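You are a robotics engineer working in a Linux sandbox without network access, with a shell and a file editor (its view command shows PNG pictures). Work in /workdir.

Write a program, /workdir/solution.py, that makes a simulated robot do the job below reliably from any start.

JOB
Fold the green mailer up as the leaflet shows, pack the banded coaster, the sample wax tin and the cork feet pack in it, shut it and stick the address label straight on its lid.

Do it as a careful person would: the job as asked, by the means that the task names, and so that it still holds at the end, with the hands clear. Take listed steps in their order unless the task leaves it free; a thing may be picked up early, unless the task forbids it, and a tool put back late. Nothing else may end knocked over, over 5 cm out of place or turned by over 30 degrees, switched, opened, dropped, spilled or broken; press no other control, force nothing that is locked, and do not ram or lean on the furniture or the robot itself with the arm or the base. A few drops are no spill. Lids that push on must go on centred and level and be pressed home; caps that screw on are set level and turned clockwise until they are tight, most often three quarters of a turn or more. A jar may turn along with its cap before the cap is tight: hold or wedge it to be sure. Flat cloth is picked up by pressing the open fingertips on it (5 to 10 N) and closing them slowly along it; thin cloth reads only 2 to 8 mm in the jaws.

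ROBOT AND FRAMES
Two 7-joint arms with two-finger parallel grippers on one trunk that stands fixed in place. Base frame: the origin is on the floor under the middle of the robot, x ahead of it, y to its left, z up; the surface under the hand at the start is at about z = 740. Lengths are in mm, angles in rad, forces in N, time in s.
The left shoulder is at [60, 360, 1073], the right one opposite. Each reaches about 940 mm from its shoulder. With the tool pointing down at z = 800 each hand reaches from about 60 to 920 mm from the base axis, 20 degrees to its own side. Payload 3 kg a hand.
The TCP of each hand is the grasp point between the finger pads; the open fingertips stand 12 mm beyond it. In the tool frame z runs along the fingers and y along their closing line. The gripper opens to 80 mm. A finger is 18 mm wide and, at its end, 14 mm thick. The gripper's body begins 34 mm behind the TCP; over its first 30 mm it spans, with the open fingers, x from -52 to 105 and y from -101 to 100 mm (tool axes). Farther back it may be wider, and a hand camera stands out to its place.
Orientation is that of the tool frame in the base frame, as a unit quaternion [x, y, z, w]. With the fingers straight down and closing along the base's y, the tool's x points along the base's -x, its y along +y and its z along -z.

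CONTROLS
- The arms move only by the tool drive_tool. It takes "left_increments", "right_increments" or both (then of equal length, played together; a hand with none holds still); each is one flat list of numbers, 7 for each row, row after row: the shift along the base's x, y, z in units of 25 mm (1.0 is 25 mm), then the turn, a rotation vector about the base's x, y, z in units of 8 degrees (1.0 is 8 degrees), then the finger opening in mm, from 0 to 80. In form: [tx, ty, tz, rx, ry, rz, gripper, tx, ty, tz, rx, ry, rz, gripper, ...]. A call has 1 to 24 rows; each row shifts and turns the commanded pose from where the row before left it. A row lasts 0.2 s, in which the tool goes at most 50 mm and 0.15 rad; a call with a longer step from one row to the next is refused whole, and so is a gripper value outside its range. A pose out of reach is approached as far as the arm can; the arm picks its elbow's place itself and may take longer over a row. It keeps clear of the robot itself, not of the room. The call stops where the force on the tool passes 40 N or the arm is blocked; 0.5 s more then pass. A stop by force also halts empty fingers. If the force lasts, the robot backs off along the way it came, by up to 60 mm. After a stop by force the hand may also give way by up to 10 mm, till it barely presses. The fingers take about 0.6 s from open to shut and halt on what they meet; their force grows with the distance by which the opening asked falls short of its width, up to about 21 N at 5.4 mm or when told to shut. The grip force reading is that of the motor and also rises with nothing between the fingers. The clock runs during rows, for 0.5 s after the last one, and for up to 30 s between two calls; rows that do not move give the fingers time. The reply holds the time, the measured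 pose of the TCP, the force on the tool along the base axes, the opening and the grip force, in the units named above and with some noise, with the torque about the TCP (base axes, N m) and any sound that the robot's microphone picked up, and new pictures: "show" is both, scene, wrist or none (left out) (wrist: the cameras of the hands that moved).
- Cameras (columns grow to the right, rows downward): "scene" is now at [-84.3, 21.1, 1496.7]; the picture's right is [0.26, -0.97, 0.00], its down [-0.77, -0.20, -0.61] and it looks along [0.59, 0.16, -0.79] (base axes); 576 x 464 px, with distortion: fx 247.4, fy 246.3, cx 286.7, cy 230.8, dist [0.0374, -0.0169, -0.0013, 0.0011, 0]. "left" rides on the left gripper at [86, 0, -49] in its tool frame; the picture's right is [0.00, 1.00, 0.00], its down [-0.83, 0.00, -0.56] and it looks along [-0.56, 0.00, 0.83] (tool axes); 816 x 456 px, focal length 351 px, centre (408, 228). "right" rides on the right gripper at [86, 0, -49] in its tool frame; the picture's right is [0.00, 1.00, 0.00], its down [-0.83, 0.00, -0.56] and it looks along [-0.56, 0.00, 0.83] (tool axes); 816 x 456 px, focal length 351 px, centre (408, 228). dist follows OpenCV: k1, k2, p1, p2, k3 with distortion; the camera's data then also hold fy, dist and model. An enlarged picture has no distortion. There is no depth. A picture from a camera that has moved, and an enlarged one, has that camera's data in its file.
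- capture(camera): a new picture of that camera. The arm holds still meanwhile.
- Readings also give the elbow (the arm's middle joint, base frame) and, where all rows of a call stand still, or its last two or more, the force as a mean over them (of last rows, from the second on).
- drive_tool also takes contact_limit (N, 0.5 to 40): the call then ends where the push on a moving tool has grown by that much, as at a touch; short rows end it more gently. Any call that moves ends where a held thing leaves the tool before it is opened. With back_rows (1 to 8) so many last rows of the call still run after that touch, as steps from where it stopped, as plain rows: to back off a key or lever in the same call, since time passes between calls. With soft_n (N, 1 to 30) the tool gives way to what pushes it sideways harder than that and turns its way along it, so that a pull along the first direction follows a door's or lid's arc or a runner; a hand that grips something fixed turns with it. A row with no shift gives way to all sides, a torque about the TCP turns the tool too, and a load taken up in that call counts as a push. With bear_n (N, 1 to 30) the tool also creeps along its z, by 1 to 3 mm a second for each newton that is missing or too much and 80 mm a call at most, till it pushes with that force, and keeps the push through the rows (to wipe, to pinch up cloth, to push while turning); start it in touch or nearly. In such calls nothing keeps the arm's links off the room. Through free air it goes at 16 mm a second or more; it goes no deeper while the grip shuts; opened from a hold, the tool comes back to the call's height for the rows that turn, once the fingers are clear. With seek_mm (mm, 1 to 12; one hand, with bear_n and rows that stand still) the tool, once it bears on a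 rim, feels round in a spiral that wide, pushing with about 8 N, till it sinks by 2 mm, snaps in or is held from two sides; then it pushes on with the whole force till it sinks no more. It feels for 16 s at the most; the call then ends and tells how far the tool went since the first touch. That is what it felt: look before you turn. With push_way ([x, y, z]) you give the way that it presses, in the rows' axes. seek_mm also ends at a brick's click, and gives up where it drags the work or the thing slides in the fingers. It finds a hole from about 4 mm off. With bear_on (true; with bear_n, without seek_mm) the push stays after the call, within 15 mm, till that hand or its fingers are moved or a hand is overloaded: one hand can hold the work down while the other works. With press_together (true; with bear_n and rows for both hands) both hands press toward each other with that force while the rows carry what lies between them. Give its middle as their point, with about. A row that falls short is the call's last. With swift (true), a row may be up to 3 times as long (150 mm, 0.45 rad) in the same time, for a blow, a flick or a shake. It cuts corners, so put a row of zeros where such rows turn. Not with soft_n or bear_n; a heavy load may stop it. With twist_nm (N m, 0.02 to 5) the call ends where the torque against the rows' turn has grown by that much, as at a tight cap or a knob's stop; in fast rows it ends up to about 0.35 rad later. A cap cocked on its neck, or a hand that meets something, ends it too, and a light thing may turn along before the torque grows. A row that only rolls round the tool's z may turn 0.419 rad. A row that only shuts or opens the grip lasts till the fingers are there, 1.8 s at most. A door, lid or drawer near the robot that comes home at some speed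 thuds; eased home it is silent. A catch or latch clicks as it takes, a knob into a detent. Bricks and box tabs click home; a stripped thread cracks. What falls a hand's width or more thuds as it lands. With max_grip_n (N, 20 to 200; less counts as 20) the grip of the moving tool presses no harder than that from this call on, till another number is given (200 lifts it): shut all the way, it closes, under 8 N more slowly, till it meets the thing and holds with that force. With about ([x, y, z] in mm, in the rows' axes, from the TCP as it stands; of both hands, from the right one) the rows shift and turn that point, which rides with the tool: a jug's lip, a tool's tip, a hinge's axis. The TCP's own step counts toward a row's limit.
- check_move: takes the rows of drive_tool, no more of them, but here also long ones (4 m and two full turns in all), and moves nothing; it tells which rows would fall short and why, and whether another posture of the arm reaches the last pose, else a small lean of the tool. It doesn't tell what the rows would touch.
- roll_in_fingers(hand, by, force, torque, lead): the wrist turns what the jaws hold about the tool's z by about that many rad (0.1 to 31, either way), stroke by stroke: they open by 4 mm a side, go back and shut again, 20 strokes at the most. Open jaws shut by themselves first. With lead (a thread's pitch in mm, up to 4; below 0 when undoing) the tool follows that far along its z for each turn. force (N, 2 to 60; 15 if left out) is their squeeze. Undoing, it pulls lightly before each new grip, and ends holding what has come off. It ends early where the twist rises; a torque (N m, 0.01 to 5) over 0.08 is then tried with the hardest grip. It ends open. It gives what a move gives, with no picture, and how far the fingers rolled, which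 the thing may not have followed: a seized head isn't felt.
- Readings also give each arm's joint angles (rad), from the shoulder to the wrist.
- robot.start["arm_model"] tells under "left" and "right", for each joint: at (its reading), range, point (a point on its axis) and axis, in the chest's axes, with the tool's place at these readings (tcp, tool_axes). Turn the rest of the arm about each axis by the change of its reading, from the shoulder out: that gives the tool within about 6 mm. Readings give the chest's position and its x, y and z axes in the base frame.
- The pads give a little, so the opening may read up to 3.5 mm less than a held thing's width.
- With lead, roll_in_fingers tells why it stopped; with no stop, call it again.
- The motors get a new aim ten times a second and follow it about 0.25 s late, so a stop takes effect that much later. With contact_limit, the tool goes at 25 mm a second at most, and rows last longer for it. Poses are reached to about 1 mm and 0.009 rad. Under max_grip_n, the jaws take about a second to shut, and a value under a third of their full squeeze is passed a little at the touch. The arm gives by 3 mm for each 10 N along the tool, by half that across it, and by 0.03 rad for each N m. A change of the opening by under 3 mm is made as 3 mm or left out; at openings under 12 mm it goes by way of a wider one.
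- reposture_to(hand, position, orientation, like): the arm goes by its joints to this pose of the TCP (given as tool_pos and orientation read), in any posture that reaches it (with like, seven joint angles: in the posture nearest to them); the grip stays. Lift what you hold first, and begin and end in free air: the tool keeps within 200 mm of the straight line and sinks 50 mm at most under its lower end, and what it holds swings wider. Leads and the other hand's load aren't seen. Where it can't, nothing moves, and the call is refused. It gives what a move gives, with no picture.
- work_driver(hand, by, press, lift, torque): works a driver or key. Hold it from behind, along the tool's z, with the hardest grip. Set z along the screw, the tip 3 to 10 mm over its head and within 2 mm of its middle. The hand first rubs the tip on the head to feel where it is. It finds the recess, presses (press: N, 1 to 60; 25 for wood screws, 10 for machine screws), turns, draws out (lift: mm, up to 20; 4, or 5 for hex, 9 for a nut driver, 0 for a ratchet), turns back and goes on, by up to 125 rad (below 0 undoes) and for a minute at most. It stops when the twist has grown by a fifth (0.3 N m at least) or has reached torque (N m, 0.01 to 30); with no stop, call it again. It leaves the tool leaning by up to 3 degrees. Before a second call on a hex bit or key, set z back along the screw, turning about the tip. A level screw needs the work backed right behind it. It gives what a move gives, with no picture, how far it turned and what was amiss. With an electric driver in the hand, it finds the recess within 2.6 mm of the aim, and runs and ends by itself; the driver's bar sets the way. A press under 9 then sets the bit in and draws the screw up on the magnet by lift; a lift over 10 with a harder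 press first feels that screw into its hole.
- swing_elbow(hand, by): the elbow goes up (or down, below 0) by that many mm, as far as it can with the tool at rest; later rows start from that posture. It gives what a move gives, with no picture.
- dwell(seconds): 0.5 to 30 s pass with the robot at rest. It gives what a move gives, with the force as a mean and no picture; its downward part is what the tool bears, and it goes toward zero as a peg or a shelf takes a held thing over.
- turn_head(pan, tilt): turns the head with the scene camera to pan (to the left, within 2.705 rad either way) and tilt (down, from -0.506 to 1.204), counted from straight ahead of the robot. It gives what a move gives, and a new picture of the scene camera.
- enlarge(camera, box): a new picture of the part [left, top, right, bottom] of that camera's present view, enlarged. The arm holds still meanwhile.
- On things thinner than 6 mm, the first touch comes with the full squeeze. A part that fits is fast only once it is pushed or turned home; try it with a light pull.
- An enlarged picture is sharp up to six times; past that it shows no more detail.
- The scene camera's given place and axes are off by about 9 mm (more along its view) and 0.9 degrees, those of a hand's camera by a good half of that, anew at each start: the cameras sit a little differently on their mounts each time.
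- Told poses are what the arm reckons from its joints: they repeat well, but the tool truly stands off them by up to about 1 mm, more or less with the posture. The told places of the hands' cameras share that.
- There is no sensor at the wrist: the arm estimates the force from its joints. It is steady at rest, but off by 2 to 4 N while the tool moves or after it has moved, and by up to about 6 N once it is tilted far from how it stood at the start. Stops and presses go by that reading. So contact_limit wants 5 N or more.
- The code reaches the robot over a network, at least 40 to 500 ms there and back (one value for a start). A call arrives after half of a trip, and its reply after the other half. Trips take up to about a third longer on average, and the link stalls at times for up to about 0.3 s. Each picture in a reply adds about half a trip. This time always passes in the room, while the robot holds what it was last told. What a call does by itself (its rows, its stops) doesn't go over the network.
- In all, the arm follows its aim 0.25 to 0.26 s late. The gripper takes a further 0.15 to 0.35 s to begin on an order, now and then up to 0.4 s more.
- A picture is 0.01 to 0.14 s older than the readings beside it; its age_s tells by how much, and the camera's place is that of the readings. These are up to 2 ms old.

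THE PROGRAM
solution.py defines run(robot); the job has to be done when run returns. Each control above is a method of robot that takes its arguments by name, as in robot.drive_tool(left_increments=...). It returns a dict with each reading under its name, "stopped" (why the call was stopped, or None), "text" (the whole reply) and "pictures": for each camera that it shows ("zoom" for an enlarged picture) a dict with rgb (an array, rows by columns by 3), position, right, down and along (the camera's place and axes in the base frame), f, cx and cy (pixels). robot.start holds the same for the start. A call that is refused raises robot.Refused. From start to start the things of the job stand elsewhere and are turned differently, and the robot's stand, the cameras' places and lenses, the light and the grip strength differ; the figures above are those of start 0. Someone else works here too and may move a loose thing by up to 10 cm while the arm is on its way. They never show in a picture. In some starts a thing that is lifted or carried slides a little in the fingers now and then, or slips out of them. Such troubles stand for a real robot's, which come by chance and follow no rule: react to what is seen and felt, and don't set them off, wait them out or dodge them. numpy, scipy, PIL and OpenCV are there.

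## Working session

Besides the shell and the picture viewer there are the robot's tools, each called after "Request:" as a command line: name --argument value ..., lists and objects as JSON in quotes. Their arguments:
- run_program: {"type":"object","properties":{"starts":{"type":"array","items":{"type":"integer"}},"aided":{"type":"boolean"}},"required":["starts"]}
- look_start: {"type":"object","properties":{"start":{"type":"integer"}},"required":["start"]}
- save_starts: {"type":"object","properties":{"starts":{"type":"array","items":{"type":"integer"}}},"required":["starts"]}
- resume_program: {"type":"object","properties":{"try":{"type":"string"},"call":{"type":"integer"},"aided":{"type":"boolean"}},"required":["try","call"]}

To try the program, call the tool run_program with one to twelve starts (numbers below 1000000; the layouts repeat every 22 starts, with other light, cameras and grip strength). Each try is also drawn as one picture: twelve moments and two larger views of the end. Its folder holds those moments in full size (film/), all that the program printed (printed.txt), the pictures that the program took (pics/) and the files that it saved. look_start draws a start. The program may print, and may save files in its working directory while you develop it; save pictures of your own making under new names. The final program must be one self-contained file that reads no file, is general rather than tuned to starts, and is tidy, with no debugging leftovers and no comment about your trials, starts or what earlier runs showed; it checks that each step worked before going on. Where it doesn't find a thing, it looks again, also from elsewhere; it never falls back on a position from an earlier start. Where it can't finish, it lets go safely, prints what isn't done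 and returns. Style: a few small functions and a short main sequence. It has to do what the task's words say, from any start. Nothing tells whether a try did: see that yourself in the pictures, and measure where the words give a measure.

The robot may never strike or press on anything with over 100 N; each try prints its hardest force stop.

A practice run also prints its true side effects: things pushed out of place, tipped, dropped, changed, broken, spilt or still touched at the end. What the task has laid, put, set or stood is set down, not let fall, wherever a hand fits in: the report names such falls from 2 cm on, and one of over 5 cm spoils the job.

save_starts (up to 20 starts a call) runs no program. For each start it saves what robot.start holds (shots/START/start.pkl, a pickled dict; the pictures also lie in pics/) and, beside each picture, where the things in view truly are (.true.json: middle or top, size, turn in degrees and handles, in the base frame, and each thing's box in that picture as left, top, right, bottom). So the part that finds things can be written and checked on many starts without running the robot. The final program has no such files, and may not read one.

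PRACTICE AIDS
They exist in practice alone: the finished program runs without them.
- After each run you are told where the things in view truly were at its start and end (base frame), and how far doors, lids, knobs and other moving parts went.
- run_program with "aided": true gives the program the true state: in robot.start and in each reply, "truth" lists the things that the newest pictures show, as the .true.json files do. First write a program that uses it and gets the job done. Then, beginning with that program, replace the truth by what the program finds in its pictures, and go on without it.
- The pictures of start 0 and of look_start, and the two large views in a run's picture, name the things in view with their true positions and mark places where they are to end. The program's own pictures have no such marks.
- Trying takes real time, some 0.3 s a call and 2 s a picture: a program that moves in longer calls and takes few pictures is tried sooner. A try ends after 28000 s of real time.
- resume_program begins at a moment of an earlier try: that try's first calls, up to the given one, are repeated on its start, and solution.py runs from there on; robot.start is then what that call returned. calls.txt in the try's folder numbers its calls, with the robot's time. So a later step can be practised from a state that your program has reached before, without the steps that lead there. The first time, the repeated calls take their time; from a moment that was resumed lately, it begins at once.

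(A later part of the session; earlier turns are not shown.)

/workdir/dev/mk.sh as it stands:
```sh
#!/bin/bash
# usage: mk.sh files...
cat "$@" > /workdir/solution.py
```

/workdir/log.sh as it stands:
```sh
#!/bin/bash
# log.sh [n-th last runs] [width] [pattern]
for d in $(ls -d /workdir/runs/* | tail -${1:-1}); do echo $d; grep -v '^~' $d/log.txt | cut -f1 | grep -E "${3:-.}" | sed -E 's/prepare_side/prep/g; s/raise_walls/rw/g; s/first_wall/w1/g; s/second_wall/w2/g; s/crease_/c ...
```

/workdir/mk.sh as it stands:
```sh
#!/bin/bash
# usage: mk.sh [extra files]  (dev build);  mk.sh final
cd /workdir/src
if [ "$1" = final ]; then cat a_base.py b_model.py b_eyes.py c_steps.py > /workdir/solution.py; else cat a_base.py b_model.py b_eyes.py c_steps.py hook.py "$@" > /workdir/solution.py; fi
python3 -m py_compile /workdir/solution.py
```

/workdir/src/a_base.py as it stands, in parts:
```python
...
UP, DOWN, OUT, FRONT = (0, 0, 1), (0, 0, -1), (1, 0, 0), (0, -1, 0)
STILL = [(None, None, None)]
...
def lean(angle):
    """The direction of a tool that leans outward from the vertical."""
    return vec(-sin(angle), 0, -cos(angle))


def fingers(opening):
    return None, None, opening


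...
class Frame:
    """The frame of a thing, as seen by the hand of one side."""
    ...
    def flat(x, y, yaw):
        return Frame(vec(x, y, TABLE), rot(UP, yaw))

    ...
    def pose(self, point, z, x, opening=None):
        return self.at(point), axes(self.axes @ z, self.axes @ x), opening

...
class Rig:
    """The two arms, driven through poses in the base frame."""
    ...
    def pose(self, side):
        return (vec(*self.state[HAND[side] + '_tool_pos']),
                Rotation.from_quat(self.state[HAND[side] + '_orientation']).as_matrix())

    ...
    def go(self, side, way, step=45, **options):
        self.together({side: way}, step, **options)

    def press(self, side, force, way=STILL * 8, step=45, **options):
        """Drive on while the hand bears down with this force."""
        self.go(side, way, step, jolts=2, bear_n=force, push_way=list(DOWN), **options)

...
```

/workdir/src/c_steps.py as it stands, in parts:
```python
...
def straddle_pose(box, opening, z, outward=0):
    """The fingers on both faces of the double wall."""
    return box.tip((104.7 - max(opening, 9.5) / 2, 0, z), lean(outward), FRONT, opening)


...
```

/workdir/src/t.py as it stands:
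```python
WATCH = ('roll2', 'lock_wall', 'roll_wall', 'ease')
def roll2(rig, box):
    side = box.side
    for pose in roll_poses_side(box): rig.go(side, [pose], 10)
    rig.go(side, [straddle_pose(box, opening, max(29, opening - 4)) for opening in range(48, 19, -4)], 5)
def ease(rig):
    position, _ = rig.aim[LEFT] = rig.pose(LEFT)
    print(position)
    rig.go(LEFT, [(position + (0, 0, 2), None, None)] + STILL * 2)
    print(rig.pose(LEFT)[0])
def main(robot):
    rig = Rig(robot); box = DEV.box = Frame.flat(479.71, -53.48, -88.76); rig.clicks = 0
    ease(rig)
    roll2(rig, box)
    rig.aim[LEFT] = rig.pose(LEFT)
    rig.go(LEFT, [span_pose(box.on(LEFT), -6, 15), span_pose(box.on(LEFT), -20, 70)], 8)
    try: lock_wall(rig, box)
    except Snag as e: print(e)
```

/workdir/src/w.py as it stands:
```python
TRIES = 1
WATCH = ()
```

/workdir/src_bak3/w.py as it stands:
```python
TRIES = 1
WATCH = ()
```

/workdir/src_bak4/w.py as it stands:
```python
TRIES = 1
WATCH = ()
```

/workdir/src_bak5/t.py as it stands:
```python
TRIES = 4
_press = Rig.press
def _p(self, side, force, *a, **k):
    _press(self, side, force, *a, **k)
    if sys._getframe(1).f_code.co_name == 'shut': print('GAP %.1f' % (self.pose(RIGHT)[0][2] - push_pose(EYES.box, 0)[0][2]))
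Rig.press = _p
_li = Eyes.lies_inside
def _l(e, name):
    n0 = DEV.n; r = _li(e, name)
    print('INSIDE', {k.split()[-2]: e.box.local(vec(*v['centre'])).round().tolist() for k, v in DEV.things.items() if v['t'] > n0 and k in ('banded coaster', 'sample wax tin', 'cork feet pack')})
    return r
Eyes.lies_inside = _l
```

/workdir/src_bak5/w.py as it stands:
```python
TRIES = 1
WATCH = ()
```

Request:
resume_program --try "136_start159" --call 241 --aided true

```text
start 159: the program ran to its end; ended at 452 s after 27 calls; force stops 0; side effects: pk box right roll is still touched; picture: runs/140_start159/film.png
truly, at the start (base frame, mm): green mailer middle [527.0, -107.0, 741.0], turned -69.0 degrees; banded coaster middle [553.0, 321.0, 791.0], turned -90.0 degrees; green mailer inside top [531.0, -106.0, 743.0], turned -69.0 degrees; sample wax tin middle [553.0, 146.0, 748.0], turned 117.0 degrees; cork feet pack middle [635.0, 195.0, 748.0], turned -90.0 degrees; address label middle [499.0, -471.0, 815.0], turned -102.0 degrees; green mailer right wall top middle [591.0, -269.0, 741.0], turned to 0.0 degrees (shut 90.0, open 0.0); green mailer right inner wall middle [604.0, -303.0, 741.0], turned to 0.0 degrees (shut 90.0, open 0.0); green mailer right outer wall middle [578.0, -235.0, 741.0], turned to 0.0 degrees (shut 90.0, open 0.0); green mailer right front ear middle [485.0, -262.0, 741.0], turned to -0.0 degrees (shut 90.0, open 0.0); green mailer right back ear middle [664.0, -192.0, 741.0], turned to 0.0 degrees (shut 90.0, open 0.0); label feeder middle [525.0, -476.0, 777.0], turned -102.0 degrees; mailer leaflet middle [782.0, -448.0, 873.0], turned -90.0 degrees; coaster stand middle [553.0, 321.0, 748.0], turned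 -91.0 degrees; green mailer front wall middle [437.0, -143.0, 741.0], turned to 0.0 degrees (shut 90.0, open 0.0); green mailer right lid wing middle [751.0, -145.0, 741.0], turned to 0.0 degrees (shut 90.0, open 0.0)
truly, at the end (base frame, mm): green mailer middle [483.0, -53.0, 741.0], turned -89.0 degrees; banded coaster middle [553.0, 321.0, 791.0], turned -90.0 degrees; green mailer inside top [487.0, -53.0, 743.0], turned -89.0 degrees; sample wax tin middle [567.0, 143.0, 748.0], turned 113.0 degrees; address label middle [499.0, -471.0, 815.0], turned -102.0 degrees; green mailer right outer wall middle [485.0, -157.0, 775.0], turned to 89.7 degrees (shut 90.0, open 0.0); green mailer right inner wall middle [485.0, -149.0, 775.0], turned to 89.2 degrees (shut 90.0, open 0.0); green mailer right wall top middle [485.0, -153.0, 809.0], turned to 90.2 degrees (shut 90.0, open 0.0); green mailer right front ear middle [448.0, -154.0, 775.0], turned to 89.6 degrees (shut 90.0, open 0.0); green mailer left front ear middle [443.0, 49.0, 775.0], turned to 84.7 degrees (shut 90.0, open 0.0); green mailer front wall middle [417.0, -55.0, 775.0], turned to 87.2 degrees (shut 90.0, open 0.0); green mailer back wall middle [548.0, -52.0, 775.0], turned to 87.7 degrees (shut 90.0, open 0.0); green mailer left back ear middle [517.0, 49.0, 775.0], turned to 87.6 degrees (shut 90.0, open 0.0); green mailer left lid wing middle [550.0, 66.0, 872.0], turned to -1.0 degrees (shut 90.0, open 0.0); green mailer left outer wall middle [479.0, 83.0, 746.0], turned to 7.8 degrees (shut 90.0, open 0.0); green mailer left wall top middle [478.0, 120.0, 751.0], turned to 0.1 degrees (shut 90.0, open 0.0)
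truly, parts that move: green mailer right wall top turns from 90 (shut) to 0 (open) degrees: 0 at the start, 0 to 95.8 on the way, 90.2 at the end; green mailer right inner wall turns from 90 (shut) to 0 (open) degrees: 0 at the start, 0 to 110.6 on the way, 89.2 at the end; green mailer right outer wall turns from 90 (shut) to 0 (open) degrees: 0 at the start, 0 to 90.4 on the way, 89.7 at the end; green mailer right front ear turns from 90 (shut) to 0 (open) degrees: -0 at the start, -0 to 90 on the way, 89.6 at the end; green mailer right back ear turns from 90 (shut) to 0 (open) degrees: 0 at the start, 0 to 90 on the way, 90 at the end; green mailer front wall turns from 90 (shut) to 0 (open) degrees: 0 at the start, 0 to 87.2 on the way, 87.2 at the end; green mailer right lid wing turns from 90 (shut) to 0 (open) degrees: 0 at the start, -2.1 to 0 on the way, -1.4 at the end; green mailer left front ear turns from 90 (shut) to 0 (open) degrees: 85.2 at the start, 84.7 to 85.2 on the way, 84.7 at the end
```

```bash
cd /workdir; ./log.sh 1 200
```

```text
/workdir/runs/140_start159
[444.2  38.7 805.9]
#1 ease:3 | BW=91.7 FW=85.9 LBE=88.9 LFE=85.2 LOW=8.3 RFE=89 RIW=4.7 ROW=85.5 RWT=5.2 | [481, -53, 742] -89.0 0 L [ 0 -5  8] 76.1 R [ 4  0 -1] 0.0 
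[444.5  39.2 806.5]
#3 roll2:2 | BW=91.7 FW=86 LBE=89.2 LFE=85.2 LOW=8.3 RFE=90 RIW=14.1 RLW=-2.1 ROW=90.4 RWT=14.3 | [481, -53, 741] -88.0 0 L [-2 -6 11] 76.1 R [ 3 -2  3] 39.8 
#5 roll2:2 | BW=91.7 FW=85.9 LBE=89.8 LFE=85.2 LOW=8.3 RFE=90 RIW=20 RLW=-2.1 ROW=90.4 RWT=29.2 | [482, -53, 741] -89.0 0 L [ 0 -3 10] 76.1 R [ 2 -3  1] 70.0 
#7 roll2:2 | BW=91.7 FW=85.9 LBE=89.7 LFE=85.2 LOW=8.3 RFE=90 RIW=36.1 RLW=-2.1 ROW=90.4 RWT=35.7 | [482, -53, 741] -89.0 0 L [ 0 -3  9] 76.1 R [ 4 -1  1] 69.7 
#9 roll2:2 | BW=91.7 FW=85.9 LBE=89.4 LFE=85.2 LOW=8.3 RFE=90 RIW=44.5 ROW=90.3 RWT=48.6 | [482, -53, 741] -89.0 0 L [ 1 -3 10] 76.1 R [ 3 -2  3] 65.8 
#11 roll2:2 | BW=91.1 FW=86.1 LBE=89.4 LFE=85.2 LOW=8.3 RFE=89.4 RIW=46.8 ROW=88.8 RWT=69.9 | [482, -53, 741] -89.0 0 L [ 0 -3 10] 76.1 R [2 0 3] 58.1 
#13 roll2:2 | BW=91.1 FW=86.2 LBE=89.3 LFE=85.2 LOW=8.3 RFE=89.2 RIW=51.4 ROW=87.3 RWT=80.8 | [482, -53, 741] -89.0 0 L [-1 -3 11] 76.1 R [2 0 1] 51.9 
#15 roll2:3 | BW=91.2 FW=85.6 LBE=90.8 LFE=85.1 LOW=8.2 RFE=89.5 RIW=66.5 ROW=89.2 RWT=95.8 | [483, -52, 741] -89.0 0 L [ 0 -2 10] 76.1 R [-5  1  3] 21.8 
#18 lock_wall:3 | BW=83.3 FW=83.3 LBE=87.6 LFE=84.7 LOW=8.1 RFE=89.6 RIW=110.6 ROW=90 RWT=69.4 | [482, -52, 755] -89.0 7 L [-1 -1 -2] 80.1 R [2 1 7] 9.0 
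#20 lock_wall:6 | BW=83.4 FW=83.4 LBE=87.6 LFE=84.7 LOW=7.9 RFE=89.6 RIW=109.5 ROW=89.9 RWT=70.5 | [482, -52, 742] -89.0 0 L [ 0 -1 -2] 80.1 R [0 0 6] 9.0 
#22 NOTE lock_wall:7 ['heard: click, click']
#22 lock_wall:7 | BW=87.2 FW=86.7 LBE=87.6 LFE=84.7 RFE=89.6 RIW=98.8 ROW=90 RWT=81.6 | [482, -52, 742] -89.0 0 L [ 0 -1 -2] 80.1 R [ 3 -2 27] 9.2 
#24 lock_wall:8 | BW=87.7 FW=87.1 LBE=87.6 LFE=84.7 RFE=89.7 RIW=89.2 ROW=90.1 RWT=90.7 | [483, -52, 741] -89.0 0 L [ 0  0 -2] 80.1 R [ 2 -1 29] 14.3 
#26 lock_wall:10 | BW=87.7 FW=87.2 LBE=87.6 LFE=84.7 RFE=89.6 RIW=89.2 ROW=89.8 RWT=90.2 | [483, -53, 741] -89.0 0 L [ 0  0 -2] 80.1 R [ 2 -2  7] 14.3 
END t=452 calls=27
```

```bash
cd /workdir; sed -i 's/position + (0, 0, 2)/position + (0, 0, 5)/' src/t.py; ./mk.sh w.py t.py
```

```text
(no output)
```

Request:
resume_program --try "136_start159" --call 241 --aided true

```text
start 159: the program crashed; ended at 432 s after 12 calls; force stops 1, the hardest at 44 N; side effects: pk box right inner is still touched; picture: runs/141_start159/film.png
truly, at the start (base frame, mm): green mailer middle [527.0, -107.0, 741.0], turned -69.0 degrees; banded coaster middle [553.0, 321.0, 791.0], turned -90.0 degrees; green mailer inside top [531.0, -106.0, 743.0], turned -69.0 degrees; sample wax tin middle [553.0, 146.0, 748.0], turned 117.0 degrees; cork feet pack middle [635.0, 195.0, 748.0], turned -90.0 degrees; address label middle [499.0, -471.0, 815.0], turned -102.0 degrees; green mailer right wall top middle [591.0, -269.0, 741.0], turned to 0.0 degrees (shut 90.0, open 0.0); green mailer right inner wall middle [604.0, -303.0, 741.0], turned to 0.0 degrees (shut 90.0, open 0.0); green mailer right outer wall middle [578.0, -235.0, 741.0], turned to 0.0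 degrees (shut 90.0, open 0.0); green mailer right front ear middle [485.0, -262.0, 741.0], turned to -0.0 degrees (shut 90.0, open 0.0); green mailer right back ear middle [664.0, -192.0, 741.0], turned to 0.0 degrees (shut 90.0, open 0.0); label feeder middle [525.0, -476.0, 777.0], turned -102.0 degrees; mailer leaflet middle [782.0, -448.0, 873.0], turned -90.0 degrees; coaster stand middle [553.0, 321.0, 748.0], turned -91.0 degrees; green mailer front wall middle [437.0, -143.0, 741.0], turned to 0.0 degrees (shut 90.0, open 0.0); green mailer right lid wing middle [751.0, -145.0, 741.0], turned to 0.0 degrees (shut 90.0, open 0.0)
truly, at the end (base frame, mm): green mailer middle [493.0, -15.0, 741.0], turned -92.0 degrees; banded coaster middle [553.0, 321.0, 791.0], turned -90.0 degrees; green mailer inside top [497.0, -15.0, 743.0], turned -92.0 degrees; sample wax tin middle [586.0, 154.0, 748.0], turned 93.0 degrees; address label middle [499.0, -471.0, 815.0], turned -102.0 degrees; green mailer right wall top middle [489.0, -111.0, 810.0], turned to 54.9 degrees (shut 90.0, open 0.0); green mailer right outer wall middle [489.0, -116.0, 775.0], turned to 93.9 degrees (shut 90.0, open 0.0); green mailer left front ear middle [451.0, 89.0, 780.0], turned to 84.8 degrees (shut 90.0, open 0.0); green mailer right inner wall middle [490.0, -77.0, 823.0], turned to 10.7 degrees (shut 90.0, open 0.0); green mailer right front ear middle [443.0, -105.0, 780.0], turned to 106.2 degrees (shut 90.0, open 0.0); green mailer front wall middle [420.0, -12.0, 773.0], turned to 73.7 degrees (shut 90.0, open 0.0); green mailer right back ear middle [534.0, -109.0, 780.0], turned to 105.1 degrees (shut 90.0, open 0.0); green mailer left back ear middle [541.0, 84.0, 780.0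], turned to 88.3 degrees (shut 90.0, open 0.0); green mailer left outer wall middle [498.0, 122.0, 746.0], turned to 7.6 degrees (shut 90.0, open 0.0); green mailer right lid wing middle [586.0, -136.0, 868.0], turned to -1.2 degrees (shut 90.0, open 0.0); green mailer back wall middle [565.0, -18.0, 774.0], turned to 75.5 degrees (shut 90.0, open 0.0)
truly, parts that move: green mailer right wall top turns from 90 (shut) to 0 (open) degrees: 0 at the start, 0 to 54.9 on the way, 54.9 at the end; green mailer right inner wall turns from 90 (shut) to 0 (open) degrees: 0 at the start, 0 to 12.1 on the way, 10.7 at the end; green mailer right outer wall turns from 90 (shut) to 0 (open) degrees: 0 at the start, 0 to 94.5 on the way, 93.9 at the end; green mailer right front ear turns from 90 (shut) to 0 (open) degrees: -0 at the start, -0 to 106.5 on the way, 106.2 at the end; green mailer right back ear turns from 90 (shut) to 0 (open) degrees: 0 at the start, 0 to 105.1 on the way, 105.1 at the end; green mailer front wall turns from 90 (shut) to 0 (open) degrees: 0 at the start, 0 to 86.1 on the way, 73.7 at the end; green mailer right lid wing turns from 90 (shut) to 0 (open) degrees: 0 at the start, -1.2 to 0 on the way, -1.2 at the end; green mailer left front ear turns from 90 (shut) to 0 (open) degrees: 85.2 at the start, 84.8 to 85.2 on the way, 84.8 at the end
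Traceback (most recent call last):
  File "solution.py", line 1759, in run
    try: (main if 'main' in globals() else resumed if RESUME else _run)(DEV)
         ~~~~~~~~~~~~~~~~~~~~~~~~~~~~~~~~~~~~~~~~~~~~~~~~~~~~~~~~~~~~~~^^^^^
  File "solution.py", line 1779, in main
    roll2(rig, box)
    ~~~~~^^^^^^^^^^
  File "solution.py", line 1769, in roll2
    for pose in roll_poses_side(box): rig.go(side, [pose], 10)
                                      ~~~~~~^^^^^^^^^^^^^^^^^^
  File "solution.py", line 280, in go
    self.together({side: way}, step, **options)
    ~~~~~~~~~~~~~^^^^^^^^^^^^^^^^^^^^^^^^^^^^^^
  File "solution.py", line 271, in together
    raise Snag('a move was stopped: %s' % self.state['stopped'])
<run_path>.Snag: a move was stopped: stopped in row 2 (right hand): the force on the tool passed its limit at 44 N (the readings are from after the stop); the commanded pose is now the measured one
```

```bash
cd /workdir; ./log.sh 1 200
```

```text
/workdir/runs/141_start159
[444.2  38.7 805.9]
#1 ease:3 | BW=91.7 FW=85.4 LBE=88.8 LFE=85.2 LOW=8.3 RFE=88.9 RIW=4.5 ROW=85.3 RWT=5 | [481, -53, 742] -89.0 1 L [ 1 -2  3] 76.1 R [ 4  0 -1] 0.0 
[445.   39.9 808.1]
#3 roll2:2 | BW=85.4 FW=79 LBE=88.7 LFE=85 LOW=8 RBE=90 RFE=90 RIW=6.1 ROW=90.3 RWT=6.7 | [487, -38, 742] -91.0 0 L [-1 -2  0] 76.1 R [ 2 -1  1] 39.8 
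#5 roll2:2 | BW=76.1 FW=74.8 LBE=88.4 LFE=84.9 LOW=7.7 RFE=93.3 RIW=6.6 ROW=91.2 RWT=7.8 | [491, -20, 741] -92.0 0 L [-1 -2 -1] 76.1 R [ 2 -4  0] 70.0 
#7 roll2:2 | BW=75.8 FW=74.1 LBE=88.4 LFE=84.9 LOW=7.6 RFE=106.1 RIW=11.7 ROW=94.5 RWT=14.8 | [492, -16, 741] -92.0 0 L [ 0 -1 -1] 75.9 R [ 3 -1  5] 70.0 
#9 roll2:2 | BW=75.7 FW=74.2 LBE=88.4 LFE=84.9 LOW=7.6 RFE=103 RIW=12.1 ROW=92.7 RWT=54.3 | [492, -16, 741] -92.0 0 L [ 0 -1 -1] 75.9 R [2 0 7] 66.2 
#11 NOTE roll2:2 ['stopped in row 2 (right hand): the force on the tool passed its limit at 44 N (the readings are from after the stop); the commanded pose is now the measured one']
#11 roll2:2 | BW=75.5 FW=73.7 LBE=88.3 LFE=84.8 LOW=7.6 RFE=106 RIW=10.5 ROW=93.8 RWT=54.9 | [493, -15, 741] -92.0 0 L [0 0 0] 75.9 R [ 2 -1  4] 58.3 
```

```bash
cd /workdir; cat > src/t.py <<'EOF'
WATCH = ('lock2',)
def lock2(rig, box):
    side = box.side
    rig.go(side, [straddle_pose(box, 14, 29, -3), straddle_pose(box, 7.5, 29, 2), straddle_pose(box, 7.5, 29, 8)], 5, turn=0.04)
    rig.go(side, [straddle_pose(box, 7.5, 29, outward) for outward in (-6, 8, 0)], turn=0.06, jolts=2)
    for opening in (7.5, 10, 9.5, 10.5):
        rig.go(side, [straddle_pose(box, opening, 29)] + STILL * 4)
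        rig.press(side, 29, STILL * 14)
        rig.press(side, 29, [fingers(14)] + STILL * 10)
        position, tool = rig.aim[side] = rig.pose(side)
        rig.go(side, [(position + (0, 0, 9), None, None)])
        if rig.clicks >= 2: break
def main(robot):
    rig = Rig(robot); box = DEV.box = Frame.flat(479.71, -53.48, -88.76)
    lock2(rig, box)
EOF
./mk.sh w.py t.py
```

```text
(no output)
```

Request:
resume_program --try "136_start159" --call 247 --aided true

```text
start 159: the program ran to its end; ended at 480 s after 36 calls; force stops 0; side effects: pk box right inner is still touched; pk box right roll is still touched; picture: runs/142_start159/film.png
truly, at the start (base frame, mm): green mailer middle [527.0, -107.0, 741.0], turned -69.0 degrees; banded coaster middle [553.0, 321.0, 791.0], turned -90.0 degrees; green mailer inside top [531.0, -106.0, 743.0], turned -69.0 degrees; sample wax tin middle [553.0, 146.0, 748.0], turned 117.0 degrees; cork feet pack middle [635.0, 195.0, 748.0], turned -90.0 degrees; address label middle [499.0, -471.0, 815.0], turned -102.0 degrees; green mailer right wall top middle [591.0, -269.0, 741.0], turned to 0.0 degrees (shut 90.0, open 0.0); green mailer right inner wall middle [604.0, -303.0, 741.0], turned to 0.0 degrees (shut 90.0, open 0.0); green mailer right outer wall middle [578.0, -235.0, 741.0], turned to 0.0 degrees (shut 90.0, open 0.0); green mailer right front ear middle [485.0, -262.0, 741.0], turned to -0.0 degrees (shut 90.0, open 0.0); green mailer right back ear middle [664.0, -192.0, 741.0], turned to 0.0 degrees (shut 90.0, open 0.0); label feeder middle [525.0, -476.0, 777.0], turned -102.0 degrees; mailer leaflet middle [782.0, -448.0, 873.0], turned -90.0 degrees; coaster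 stand middle [553.0, 321.0, 748.0], turned -91.0 degrees; green mailer front wall middle [437.0, -143.0, 741.0], turned to 0.0 degrees (shut 90.0, open 0.0); green mailer right lid wing middle [751.0, -145.0, 741.0], turned to 0.0 degrees (shut 90.0, open 0.0)
truly, at the end (base frame, mm): green mailer middle [486.0, -55.0, 741.0], turned -89.0 degrees; banded coaster middle [553.0, 321.0, 791.0], turned -90.0 degrees; green mailer inside top [490.0, -55.0, 743.0], turned -89.0 degrees; sample wax tin middle [567.0, 143.0, 748.0], turned 113.0 degrees; address label middle [499.0, -471.0, 815.0], turned -102.0 degrees; green mailer right inner wall middle [487.0, -150.0, 778.0], turned to 112.2 degrees (shut 90.0, open 0.0); green mailer right outer wall middle [488.0, -158.0, 775.0], turned to 90.0 degrees (shut 90.0, open 0.0); green mailer right wall top middle [488.0, -155.0, 810.0], turned to 64.8 degrees (shut 90.0, open 0.0); green mailer right front ear middle [448.0, -156.0, 777.0], turned to 89.9 degrees (shut 90.0, open 0.0); green mailer left front ear middle [444.0, 47.0, 777.0], turned to 84.8 degrees (shut 90.0, open 0.0); green mailer front wall middle [418.0, -56.0, 775.0], turned to 83.0 degrees (shut 90.0, open 0.0); green mailer back wall middle [554.0, -54.0, 775.0], turned to 83.0 degrees (shut 90.0, open 0.0); green mailer left back ear middle [523.0, 47.0, 777.0], turned to 87.0 degrees (shut 90.0, open 0.0); green mailer left outer wall middle [483.0, 82.0, 746.0], turned to 7.1 degrees (shut 90.0, open 0.0); green mailer left lid wing middle [564.0, 64.0, 871.0], turned to -1.0 degrees (shut 90.0, open 0.0); green mailer left wall top middle [482.0, 118.0, 750.0], turned to 0.1 degrees (shut 90.0, open 0.0)
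truly, parts that move: green mailer right wall top turns from 90 (shut) to 0 (open) degrees: 0 at the start, 0 to 69 on the way, 64.8 at the end; green mailer right inner wall turns from 90 (shut) to 0 (open) degrees: 0 at the start, 0 to 125.2 on the way, 112.2 at the end; green mailer right outer wall turns from 90 (shut) to 0 (open) degrees: 0 at the start, 0 to 90.4 on the way, 90 at the end; green mailer right front ear turns from 90 (shut) to 0 (open) degrees: -0 at the start, -0 to 90.2 on the way, 89.9 at the end; green mailer right back ear turns from 90 (shut) to 0 (open) degrees: 0 at the start, 0 to 0 on the way, 0 at the end; green mailer front wall turns from 90 (shut) to 0 (open) degrees: 0 at the start, 0 to 83.4 on the way, 83 at the end; green mailer right lid wing turns from 90 (shut) to 0 (open) degrees: 0 at the start, 0 to 0 on the way, 0 at the end; green mailer left front ear turns from 90 (shut) to 0 (open) degrees: 85 at the start, 84.8 to 85 on the way, 84.8 at the end
```

```bash
cd /workdir; ./log.sh 1 200
```

```text
/workdir/runs/142_start159
#1 lock2:2 | BW=83.6 FW=83.3 LBE=87.1 LFE=85 LOW=7.5 RFE=90 RIW=121.9 ROW=90.4 RWT=57.5 | [484, -51, 755] -88.0 8 L [ 1 -1 -1] 80.1 R [ 1 -1 -1] 8.8 
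#3 lock2:3 | BW=83.6 FW=83.3 LBE=87.1 LFE=85 LOW=7.5 RFE=90 RIW=119.8 ROW=90.4 RWT=59.8 | [485, -54, 742] -89.0 0 L [ 0 -2 -1] 80.1 R [1 0 2] 9.0 
#5 lock2:5 | BW=83.6 FW=83.3 LBE=87.1 LFE=85 LOW=7.5 RFE=90 RIW=119.8 ROW=90.4 RWT=59.8 | [484, -54, 742] -89.0 0 L [ 1 -2 -1] 80.1 R [1 0 2] 9.0 
#7 lock2:6 | BW=83.1 FW=83.1 LBE=87.1 LFE=85 LOW=7.5 RFE=89.9 RIW=115 ROW=90.3 RWT=64.8 | [485, -54, 741] -89.0 0 L [ 0 -1 -1] 80.1 R [ 5 -3 28] 9.0 
#9 lock2:7 | BW=83.4 FW=83.4 LBE=87.1 LFE=85 LOW=7.5 RFE=90 RIW=107.2 ROW=90.4 RWT=68.9 | [485, -54, 741] -89.0 0 L [ 0 -1 -1] 80.1 R [ 4 -3 27] 14.1 
#11 lock2:9 | BW=83 FW=82.9 LBE=87 LFE=84.9 LOW=7.3 RFE=89.8 RIW=116.5 ROW=90.2 RWT=63.3 | [485, -54, 741] -89.0 0 L [ 1  0 -1] 80.1 R [ 3 -1  5] 8.8 
#13 lock2:5 | BW=82.7 FW=82.7 LBE=87 LFE=84.9 LOW=7.2 RFE=89.9 RIW=119.2 ROW=90.3 RWT=60.5 | [484, -54, 742] -89.0 0 L [ 1  0 -1] 80.1 R [2 0 1] 8.6 
#15 lock2:6 | BW=82.8 FW=82.8 LBE=87 LFE=84.9 LOW=7.2 RFE=90 RIW=119 ROW=90.4 RWT=60.7 | [485, -53, 741] -89.0 0 L [ 1  0 -1] 80.1 R [ 8 -6 31] 8.6 
#17 lock2:7 | BW=83.3 FW=83.3 LBE=87 LFE=84.9 LOW=7.2 RFE=90 RIW=107.6 ROW=90.4 RWT=68.8 | [485, -53, 741] -89.0 0 L [ 1  0 -1] 80.1 R [ 5 -3 28] 13.6 
#19 lock2:9 | BW=83 FW=82.9 LBE=87 LFE=84.9 LOW=7.2 RFE=89.6 RIW=110.1 ROW=89.7 RWT=64 | [485, -55, 741] -89.0 0 L [ 1 -1 -1] 80.1 R [1 1 6] 13.9 
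#21 lock2:5 | BW=83 FW=83 LBE=87 LFE=84.8 LOW=7.1 RFE=89.8 RIW=116.5 ROW=90.2 RWT=63.3 | [484, -55, 742] -89.0 0 L [ 1 -1 -1] 80.1 R [2 0 1] 8.8 
#23 lock2:6 | BW=83 FW=83 LBE=87 LFE=84.8 LOW=7.1 RFE=89.9 RIW=116.6 ROW=90.3 RWT=63.2 | [484, -55, 741] -89.0 0 L [ 1 -1 -1] 80.1 R [ 8 -5 27] 8.8 
#25 lock2:7 | BW=83.4 FW=83.3 LBE=87 LFE=84.8 LOW=7.1 RFE=90.1 RIW=107.7 ROW=90.4 RWT=68.8 | [484, -55, 741] -89.0 0 L [ 1 -1 -1] 80.1 R [ 6 -4 30] 13.6 
#27 lock2:9 | BW=83 FW=82.9 LBE=87 LFE=84.8 LOW=7.1 RFE=89.6 RIW=110.5 ROW=89.8 RWT=63.8 | [484, -56, 741] -88.0 0 L [ 1 -1 -1] 80.1 R [1 0 5] 13.9 
#29 lock2:5 | BW=83 FW=83 LBE=87 LFE=84.8 LOW=7.1 RFE=90 RIW=115.5 ROW=90.2 RWT=63.6 | [485, -54, 741] -89.0 0 L [ 1 -1 -2] 80.1 R [ 1 -1 -2] 9.7 
#31 lock2:6 | BW=83.4 FW=83.4 LBE=87 LFE=84.8 LOW=7.1 RFE=90.1 RIW=109.7 ROW=90.4 RWT=69 | [485, -54, 741] -89.0 0 L [ 1 -1 -1] 80.1 R [ 8 -5 29] 10.3 
#33 lock2:7 | BW=83.4 FW=83.4 LBE=87 LFE=84.8 LOW=7.1 RFE=90.2 RIW=109.6 ROW=90.4 RWT=69 | [485, -54, 741] -89.0 0 L [ 1 -1 -1] 80.1 R [ 7 -7 32] 14.3 
#35 lock2:9 | BW=83 FW=83 LBE=87 LFE=84.8 LOW=7.1 RFE=89.9 RIW=112.2 ROW=90 RWT=64.8 | [486, -55, 741] -89.0 0 L [ 1 -1 -1] 80.1 R [ 4 -1  9] 11.4 
END t=479 calls=36
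```

```bash
cd /workdir; cat > src/t.py <<'EOF'
WATCH = ('lock2',)
def palm_pose(box, outward, opening):
    return box.pose((100, 0, 76) + 35 * lean(outward), lean(outward), FRONT, opening)
def lock2(rig, box):
    side = box.side
    rig.go(side, [straddle_pose(box, 14, 29, -3), straddle_pose(box, 7.5, 29, 2), straddle_pose(box, 7.5, 29, 8)], 5, turn=0.04)
    for _ in range(2):
        rig.go(side, [straddle_pose(box, 7.5, 29, outward) for outward in (-6, 8, 0)], turn=0.06, jolts=2)
        rig.press(side, 29, STILL * 14)
        rig.press(side, 29, [fingers(14)] + STILL * 10)
        for a in (-1.5, -3, -4.5, -6, -7.5):
            rig.press(side, 25, [palm_pose(box, a, 14)], turn=0.005)
            if rig.clicks >= 2: break
        rig.press(side, 29, [palm_pose(box, 0, 14)] + STILL * 4, turn=0.02)
        position, tool = rig.aim[side] = rig.pose(side)
        rig.go(side, [(position + (0, 0, 9), None, None)])
        if rig.clicks >= 2: break
def main(robot):
    rig = Rig(robot); box = DEV.box = Frame.flat(479.71, -53.48, -88.76)
    lock2(rig, box)
EOF
./mk.sh w.py t.py
```

```text
(no output)
```

Request:
resume_program --try "136_start159" --call 247 --aided true

```text
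start 159: the program ran to its end; ended at 484 s after 42 calls; force stops 0; side effects: pk box right roll is still touched; picture: runs/143_start159/film.png
truly, at the start (base frame, mm): green mailer middle [527.0, -107.0, 741.0], turned -69.0 degrees; banded coaster middle [553.0, 321.0, 791.0], turned -90.0 degrees; green mailer inside top [531.0, -106.0, 743.0], turned -69.0 degrees; sample wax tin middle [553.0, 146.0, 748.0], turned 117.0 degrees; cork feet pack middle [635.0, 195.0, 748.0], turned -90.0 degrees; address label middle [499.0, -471.0, 815.0], turned -102.0 degrees; green mailer right wall top middle [591.0, -269.0, 741.0], turned to 0.0 degrees (shut 90.0, open 0.0); green mailer right inner wall middle [604.0, -303.0, 741.0], turned to 0.0 degrees (shut 90.0, open 0.0); green mailer right outer wall middle [578.0, -235.0, 741.0], turned to 0.0 degrees (shut 90.0, open 0.0); green mailer right front ear middle [485.0, -262.0, 741.0], turned to -0.0 degrees (shut 90.0, open 0.0); green mailer right back ear middle [664.0, -192.0, 741.0], turned to 0.0 degrees (shut 90.0, open 0.0); label feeder middle [525.0, -476.0, 777.0], turned -102.0 degrees; mailer leaflet middle [782.0, -448.0, 873.0], turned -90.0 degrees; coaster stand middle [553.0, 321.0, 748.0], turned -91.0 degrees; green mailer front wall middle [437.0, -143.0, 741.0], turned to 0.0 degrees (shut 90.0, open 0.0); green mailer right lid wing middle [751.0, -145.0, 741.0], turned to 0.0 degrees (shut 90.0, open 0.0)
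truly, at the end (base frame, mm): green mailer middle [485.0, -57.0, 742.0], turned -89.0 degrees; banded coaster middle [553.0, 321.0, 791.0], turned -90.0 degrees; green mailer inside top [489.0, -57.0, 743.0], turned -89.0 degrees; sample wax tin middle [567.0, 143.0, 748.0], turned 113.0 degrees; address label middle [499.0, -471.0, 815.0], turned -102.0 degrees; green mailer right inner wall middle [487.0, -154.0, 776.0], turned to 91.8 degrees (shut 90.0, open 0.0); green mailer right outer wall middle [487.0, -161.0, 775.0], turned to 89.6 degrees (shut 90.0, open 0.0); green mailer right front ear middle [450.0, -158.0, 775.0], turned to 89.5 degrees (shut 90.0, open 0.0); green mailer right wall top middle [487.0, -158.0, 809.0], turned to 87.6 degrees (shut 90.0, open 0.0); green mailer left front ear middle [445.0, 44.0, 776.0], turned to 84.9 degrees (shut 90.0, open 0.0); green mailer front wall middle [419.0, -59.0, 775.0], turned to 86.7 degrees (shut 90.0, open 0.0); green mailer back wall middle [550.0, -56.0, 776.0], turned to 87.6 degrees (shut 90.0, open 0.0); green mailer left back ear middle [519.0, 45.0, 776.0], turned to 87.0 degrees (shut 90.0, open 0.0); green mailer left lid wing middle [553.0, 61.0, 873.0], turned to -1.0 degrees (shut 90.0, open 0.0); green mailer left outer wall middle [481.0, 79.0, 747.0], turned to 7.1 degrees (shut 90.0, open 0.0); green mailer left wall top middle [481.0, 116.0, 751.0], turned to 0.0 degrees (shut 90.0, open 0.0)
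truly, parts that move: green mailer right wall top turns from 90 (shut) to 0 (open) degrees: 0 at the start, 0 to 87.8 on the way, 87.6 at the end; green mailer right inner wall turns from 90 (shut) to 0 (open) degrees: 0 at the start, 0 to 125.2 on the way, 91.8 at the end; green mailer right outer wall turns from 90 (shut) to 0 (open) degrees: 0 at the start, 0 to 90.5 on the way, 89.6 at the end; green mailer right front ear turns from 90 (shut) to 0 (open) degrees: -0 at the start, -0 to 90.5 on the way, 89.5 at the end; green mailer right back ear turns from 90 (shut) to 0 (open) degrees: 0 at the start, 0 to 0 on the way, 0 at the end; green mailer front wall turns from 90 (shut) to 0 (open) degrees: 0 at the start, 0 to 86.7 on the way, 86.7 at the end; green mailer right lid wing turns from 90 (shut) to 0 (open) degrees: 0 at the start, 0 to 0 on the way, 0 at the end; green mailer left front ear turns from 90 (shut) to 0 (open) degrees: 85 at the start, 84.9 to 85 on the way, 84.9 at the end
```

```bash
cd /workdir; ./log.sh 1 200
```

```text
/workdir/runs/143_start159
#1 lock2:2 | BW=83.6 FW=83.3 LBE=87.1 LFE=85 LOW=7.5 RFE=90 RIW=121.9 ROW=90.4 RWT=57.5 | [484, -51, 755] -88.0 8 L [ 1 -1 -1] 80.1 R [ 1 -1 -1] 8.8 
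#3 lock2:4 | BW=83.6 FW=83.3 LBE=87.1 LFE=85 LOW=7.5 RFE=90 RIW=119.8 ROW=90.4 RWT=59.8 | [485, -54, 742] -89.0 0 L [ 0 -2 -1] 80.1 R [1 0 2] 9.0 
#5 lock2:5 | BW=83.6 FW=83.1 LBE=87.1 LFE=85 LOW=7.5 RFE=89.9 RIW=115.1 ROW=90.3 RWT=64.7 | [485, -54, 741] -89.0 0 L [ 0 -1 -1] 80.1 R [ 5 -4 26] 9.0 
#7 lock2:6 | BW=83.3 FW=83.4 LBE=87.1 LFE=85 LOW=7.5 RFE=90.1 RIW=106.8 ROW=90.4 RWT=69 | [485, -54, 741] -89.0 0 L [ 0 -1 -1] 80.1 R [ 4 -4 30] 14.3 
#9 lock2:8 | BW=83.3 FW=83.4 LBE=87.1 LFE=85 LOW=7.5 RFE=90.3 RIW=106.9 ROW=90.4 RWT=68.9 | [485, -54, 741] -89.0 0 L [ 0 -1 -1] 80.1 R [ 2 -2 26] 14.7 
#11 lock2:8 | BW=83.3 FW=83.4 LBE=87.1 LFE=85 LOW=7.5 RFE=90.4 RIW=107.1 ROW=90.5 RWT=68.8 | [485, -54, 741] -89.0 0 L [ 0 -1 -1] 80.1 R [ 0 -2 25] 15.2 
#13 lock2:8 | BW=83.3 FW=83.4 LBE=87.1 LFE=85 LOW=7.5 RFE=90.4 RIW=107.4 ROW=90.5 RWT=68.8 | [485, -54, 741] -89.0 0 L [ 0 -1 -1] 80.1 R [-3 -2 25] 15.4 
#15 lock2:8 | BW=83.3 FW=83.4 LBE=87.1 LFE=85 LOW=7.5 RFE=90.4 RIW=107.6 ROW=90.5 RWT=68.7 | [485, -54, 741] -89.0 0 L [ 0 -2 -1] 80.1 R [-5 -3 25] 15.4 
#17 lock2:8 | BW=83.3 FW=83.4 LBE=87.1 LFE=85 LOW=7.5 RFE=89.6 RIW=107.9 ROW=89.9 RWT=69.5 | [485, -54, 741] -88.0 0 L [ 0 -1 -1] 80.1 R [-8 -2 23] 15.2 
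#19 lock2:10 | BW=83.3 FW=83.4 LBE=87.1 LFE=85 LOW=7.5 RFE=89.6 RIW=107.3 ROW=89.7 RWT=70.1 | [485, -54, 745] -88.0 2 L [ 0 -2 -1] 80.1 R [ 4 -5 30] 15.0 
#21 lock2:12 | BW=83.1 FW=83 LBE=87 LFE=84.9 LOW=7.3 RFE=89.9 RIW=112.7 ROW=90.3 RWT=64 | [486, -55, 741] -89.0 0 L [-1 -1 -1] 80.1 R [2 2 6] 14.3 
#23 lock2:4 | BW=83.1 FW=83 LBE=87 LFE=84.9 LOW=7.3 RFE=89.8 RIW=116.3 ROW=90.2 RWT=63.5 | [486, -54, 742] -89.0 0 L [ 0 -1 -2] 80.1 R [ 2  0 22] 8.8 
#25 lock2:5 | BW=83.1 FW=83 LBE=87 LFE=84.9 LOW=7.3 RFE=89.8 RIW=115.9 ROW=90.2 RWT=63.9 | [486, -54, 742] -89.0 0 L [ 0 -1 -2] 80.1 R [ 4 -1 28] 8.8 
#27 lock2:6 | BW=83.4 FW=83.4 LBE=87 LFE=84.9 LOW=7.3 RFE=89.8 RIW=106.9 ROW=90.1 RWT=69.3 | [486, -54, 741] -89.0 0 L [ 0 -1 -2] 80.1 R [ 1  3 24] 14.1 
#29 lock2:8 | BW=83.4 FW=83.4 LBE=87 LFE=84.9 LOW=7.3 RFE=90.3 RIW=107.3 ROW=90.4 RWT=68.9 | [485, -54, 741] -89.0 0 L [ 0 -1 -2] 80.1 R [-2  3 25] 14.5 
#31 lock2:8 | BW=83.4 FW=83.4 LBE=87 LFE=84.9 LOW=7.3 RFE=90.4 RIW=107.6 ROW=90.4 RWT=68.8 | [485, -54, 741] -89.0 0 L [ 0 -1 -2] 80.1 R [-3  4 24] 15.4 
#33 lock2:8 | BW=83.4 FW=83.4 LBE=87 LFE=84.9 LOW=7.3 RFE=90.3 RIW=107.8 ROW=90.4 RWT=68.7 | [485, -54, 741] -89.0 0 L [ 0 -1 -2] 80.1 R [-7  4 24] 15.4 
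#35 lock2:8 | BW=83.4 FW=83.4 LBE=87 LFE=84.9 LOW=7.3 RFE=89.7 RIW=108.8 ROW=90 RWT=69.3 | [485, -55, 741] -89.0 0 L [ 0 -1 -2] 80.1 R [-8  1 24] 15.4 
#37 lock2:8 | BW=83.4 FW=83.4 LBE=87 LFE=84.9 LOW=7.3 RFE=90.1 RIW=110.1 ROW=90.2 RWT=68.9 | [485, -55, 741] -89.0 0 L [ 0 -1 -2] 80.1 R [-8  1 27] 15.4 
#39 NOTE lock2:10 ['heard: click, click']
#39 lock2:10 | BW=87.6 FW=84.3 LBE=87 LFE=84.9 LOW=7.3 RFE=89.6 RIW=92.6 ROW=90 RWT=87.8 | [485, -55, 744] -89.0 1 L [ 0  0 -1] 80.1 R [-2 -1 27] 13.9 
#41 lock2:12 | BW=87.6 FW=86.7 LBE=87 LFE=84.9 LOW=7.1 RFE=89.5 RIW=91.8 ROW=89.6 RWT=87.6 | [485, -57, 742] -89.0 0 L [ 0 -1 -1] 80.1 R [-2  1  4] 13.9 
END t=484 calls=42
```

```bash
cd /workdir; cat > src/t.py <<'EOF'
WATCH = ('lock2',)
def palm_pose(box, outward, opening):
    return box.pose((100, 0, 76) + 35 * lean(outward), lean(outward), FRONT, opening)
def lock2(rig, box):
    side = box.side
    rig.go(side, [straddle_pose(box, 14, 29, -3), straddle_pose(box, 7.5, 29, 2), straddle_pose(box, 7.5, 29, 8)], 5, turn=0.04)
    for _ in range(2):
        rig.go(side, [straddle_pose(box, 7.5, 29, outward) for outward in (-6, 8, 0)], turn=0.06, jolts=2)
        rig.press(side, 29, STILL * 14)
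        rig.press(side, 29, [fingers(14)] + STILL * 10)
        rig.press(side, 21, STILL * 6)
        rig.press(side, 21, [fingers(10.5)] + STILL * 6)
        for a in (-1.5, -3, -4.5, -6, -7.5):
            if rig.clicks >= 2: break
            rig.press(side, 21, [palm_pose(box, a, 10.5)], turn=0.005)
        rig.press(side, 29, [palm_pose(box, 0, 14)] + STILL * 4, turn=0.02)
        position, tool = rig.aim[side] = rig.pose(side)
        rig.go(side, [(position + (0, 0, 9), None, None)])
        if rig.clicks >= 2: break
def main(robot):
    rig = Rig(robot); box = DEV.box = Frame.flat(479.71, -53.48, -88.76)
    lock2(rig, box)
EOF
./mk.sh w.py t.py
```

```text
(no output)
```

Request:
resume_program --try "136_start159" --call 247 --aided true

```text
start 159: the program ran to its end; ended at 465 s after 26 calls; force stops 0; side effects: pk box right roll is still touched; picture: runs/144_start159/film.png
truly, at the start (base frame, mm): green mailer middle [527.0, -107.0, 741.0], turned -69.0 degrees; banded coaster middle [553.0, 321.0, 791.0], turned -90.0 degrees; green mailer inside top [531.0, -106.0, 743.0], turned -69.0 degrees; sample wax tin middle [553.0, 146.0, 748.0], turned 117.0 degrees; cork feet pack middle [635.0, 195.0, 748.0], turned -90.0 degrees; address label middle [499.0, -471.0, 815.0], turned -102.0 degrees; green mailer right wall top middle [591.0, -269.0, 741.0], turned to 0.0 degrees (shut 90.0, open 0.0); green mailer right inner wall middle [604.0, -303.0, 741.0], turned to 0.0 degrees (shut 90.0, open 0.0); green mailer right outer wall middle [578.0, -235.0, 741.0], turned to 0.0 degrees (shut 90.0, open 0.0); green mailer right front ear middle [485.0, -262.0, 741.0], turned to -0.0 degrees (shut 90.0, open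 0.0); green mailer right back ear middle [664.0, -192.0, 741.0], turned to 0.0 degrees (shut 90.0, open 0.0); label feeder middle [525.0, -476.0, 777.0], turned -102.0 degrees; mailer leaflet middle [782.0, -448.0, 873.0], turned -90.0 degrees; coaster stand middle [553.0, 321.0, 748.0], turned -91.0 degrees; green mailer front wall middle [437.0, -143.0, 741.0], turned to 0.0 degrees (shut 90.0, open 0.0); green mailer right lid wing middle [751.0, -145.0, 741.0], turned to 0.0 degrees (shut 90.0, open 0.0)
truly, at the end (base frame, mm): green mailer middle [485.0, -56.0, 742.0], turned -89.0 degrees; banded coaster middle [553.0, 321.0, 791.0], turned -90.0 degrees; green mailer inside top [489.0, -56.0, 743.0], turned -89.0 degrees; sample wax tin middle [567.0, 143.0, 748.0], turned 113.0 degrees; address label middle [499.0, -471.0, 815.0], turned -102.0 degrees; green mailer right inner wall middle [487.0, -152.0, 775.0], turned to 88.3 degrees (shut 90.0, open 0.0); green mailer right outer wall middle [487.0, -159.0, 775.0], turned to 89.6 degrees (shut 90.0, open 0.0); green mailer right front ear middle [451.0, -157.0, 775.0], turned to 89.5 degrees (shut 90.0, open 0.0); green mailer right wall top middle [487.0, -156.0, 808.0], turned to 91.0 degrees (shut 90.0, open 0.0); green mailer left front ear middle [446.0, 46.0, 776.0], turned to 85.0 degrees (shut 90.0, open 0.0); green mailer front wall middle [420.0, -57.0, 775.0], turned to 87.0 degrees (shut 90.0, open 0.0); green mailer back wall middle [551.0, -55.0, 776.0], turned to 87.4 degrees (shut 90.0, open 0.0); green mailer left back ear middle [520.0, 46.0, 776.0], turned to 87.1 degrees (shut 90.0, open 0.0); green mailer left lid wing middle [554.0, 62.0, 873.0], turned to -1.0 degrees (shut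 90.0, open 0.0); green mailer left outer wall middle [482.0, 81.0, 746.0], turned to 6.6 degrees (shut 90.0, open 0.0); green mailer left wall top middle [482.0, 118.0, 751.0], turned to 0.1 degrees (shut 90.0, open 0.0)
truly, parts that move: green mailer right wall top turns from 90 (shut) to 0 (open) degrees: 0 at the start, 0 to 92.3 on the way, 91 at the end; green mailer right inner wall turns from 90 (shut) to 0 (open) degrees: 0 at the start, 0 to 125.2 on the way, 88.3 at the end; green mailer right outer wall turns from 90 (shut) to 0 (open) degrees: 0 at the start, 0 to 90.4 on the way, 89.6 at the end; green mailer right front ear turns from 90 (shut) to 0 (open) degrees: -0 at the start, -0 to 90.2 on the way, 89.5 at the end; green mailer right back ear turns from 90 (shut) to 0 (open) degrees: 0 at the start, 0 to 0 on the way, 0 at the end; green mailer front wall turns from 90 (shut) to 0 (open) degrees: 0 at the start, 0 to 87 on the way, 87 at the end; green mailer right lid wing turns from 90 (shut) to 0 (open) degrees: 0 at the start, 0 to 0 on the way, 0 at the end; green mailer left front ear turns from 90 (shut) to 0 (open) degrees: 85 at the start, 85 to 85 on the way, 85 at the end
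```

```bash
cd /workdir; ./log.sh 1 200 | sed -E 's/LBE=[0-9.]+ LFE=[0-9.]+ LOW=[0-9.]+ //; s/ L \[.*\] 80.[0-9]//'
```

```text
/workdir/runs/144_start159
#1 lock2:2 | BW=83.6 FW=83.3 RFE=90 RIW=121.9 ROW=90.4 RWT=57.6 | [484, -52, 756] -89.0 8 R [ 1 -1 -1] 8.8 
#3 lock2:4 | BW=83.6 FW=83.3 RFE=90 RIW=119.9 ROW=90.4 RWT=59.7 | [485, -54, 742] -88.0 0 R [2 0 2] 8.8 
#5 lock2:5 | BW=83.6 FW=83 RFE=89.9 RIW=116.5 ROW=90.3 RWT=63.3 | [485, -54, 741] -88.0 0 R [ 5 -4 27] 9.0 
#7 lock2:6 | BW=83.4 FW=83.3 RFE=90.1 RIW=107.3 ROW=90.4 RWT=68.8 | [485, -54, 741] -88.0 0 R [ 3 -4 29] 14.1 
#9 lock2:7 | BW=83.4 FW=83.4 RFE=90.1 RIW=107.3 ROW=90.4 RWT=68.8 | [485, -54, 741] -88.0 0 R [ 2 -3 21] 14.3 
#11 lock2:8 | BW=83.3 FW=83.4 RFE=90.1 RIW=108.5 ROW=90.4 RWT=68.8 | [485, -54, 741] -88.0 0 R [ 3 -3 21] 11.0 
#13 lock2:11 | BW=83.3 FW=83.4 RFE=90.2 RIW=108.6 ROW=90.4 RWT=68.8 | [485, -54, 741] -88.0 0 R [ 0  0 19] 11.2 
#15 lock2:11 | BW=83.3 FW=83.4 RFE=90.2 RIW=108.8 ROW=90.4 RWT=68.8 | [485, -54, 741] -88.0 0 R [-4  0 22] 11.4 
#17 lock2:11 | BW=83.4 FW=83.4 RFE=90.1 RIW=109.6 ROW=90.3 RWT=68.8 | [485, -54, 741] -88.0 0 R [-5  0 21] 11.2 
#19 lock2:11 | BW=83.4 FW=83.4 RFE=89.6 RIW=109.1 ROW=90 RWT=70.9 | [485, -55, 741] -88.0 0 R [-3 -1 20] 11.0 
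#21 lock2:11 | BW=83.7 FW=83.7 RFE=89.9 RIW=104.2 ROW=90.3 RWT=76.1 | [485, -55, 741] -88.0 0 R [-4 -1 21] 11.4 
#23 NOTE lock2:12 ['heard: click, click']
#23 lock2:12 | BW=87.1 FW=86.9 RFE=89.5 RIW=88.1 ROW=89.6 RWT=92.3 | [485, -55, 745] -88.0 2 R [ 3 -2 27] 15.2 
#25 lock2:14 | BW=87.4 FW=87 RFE=89.5 RIW=88.3 ROW=89.6 RWT=91 | [485, -56, 742] -89.0 0 R [-1  3  7] 14.5 
END t=465 calls=26
```

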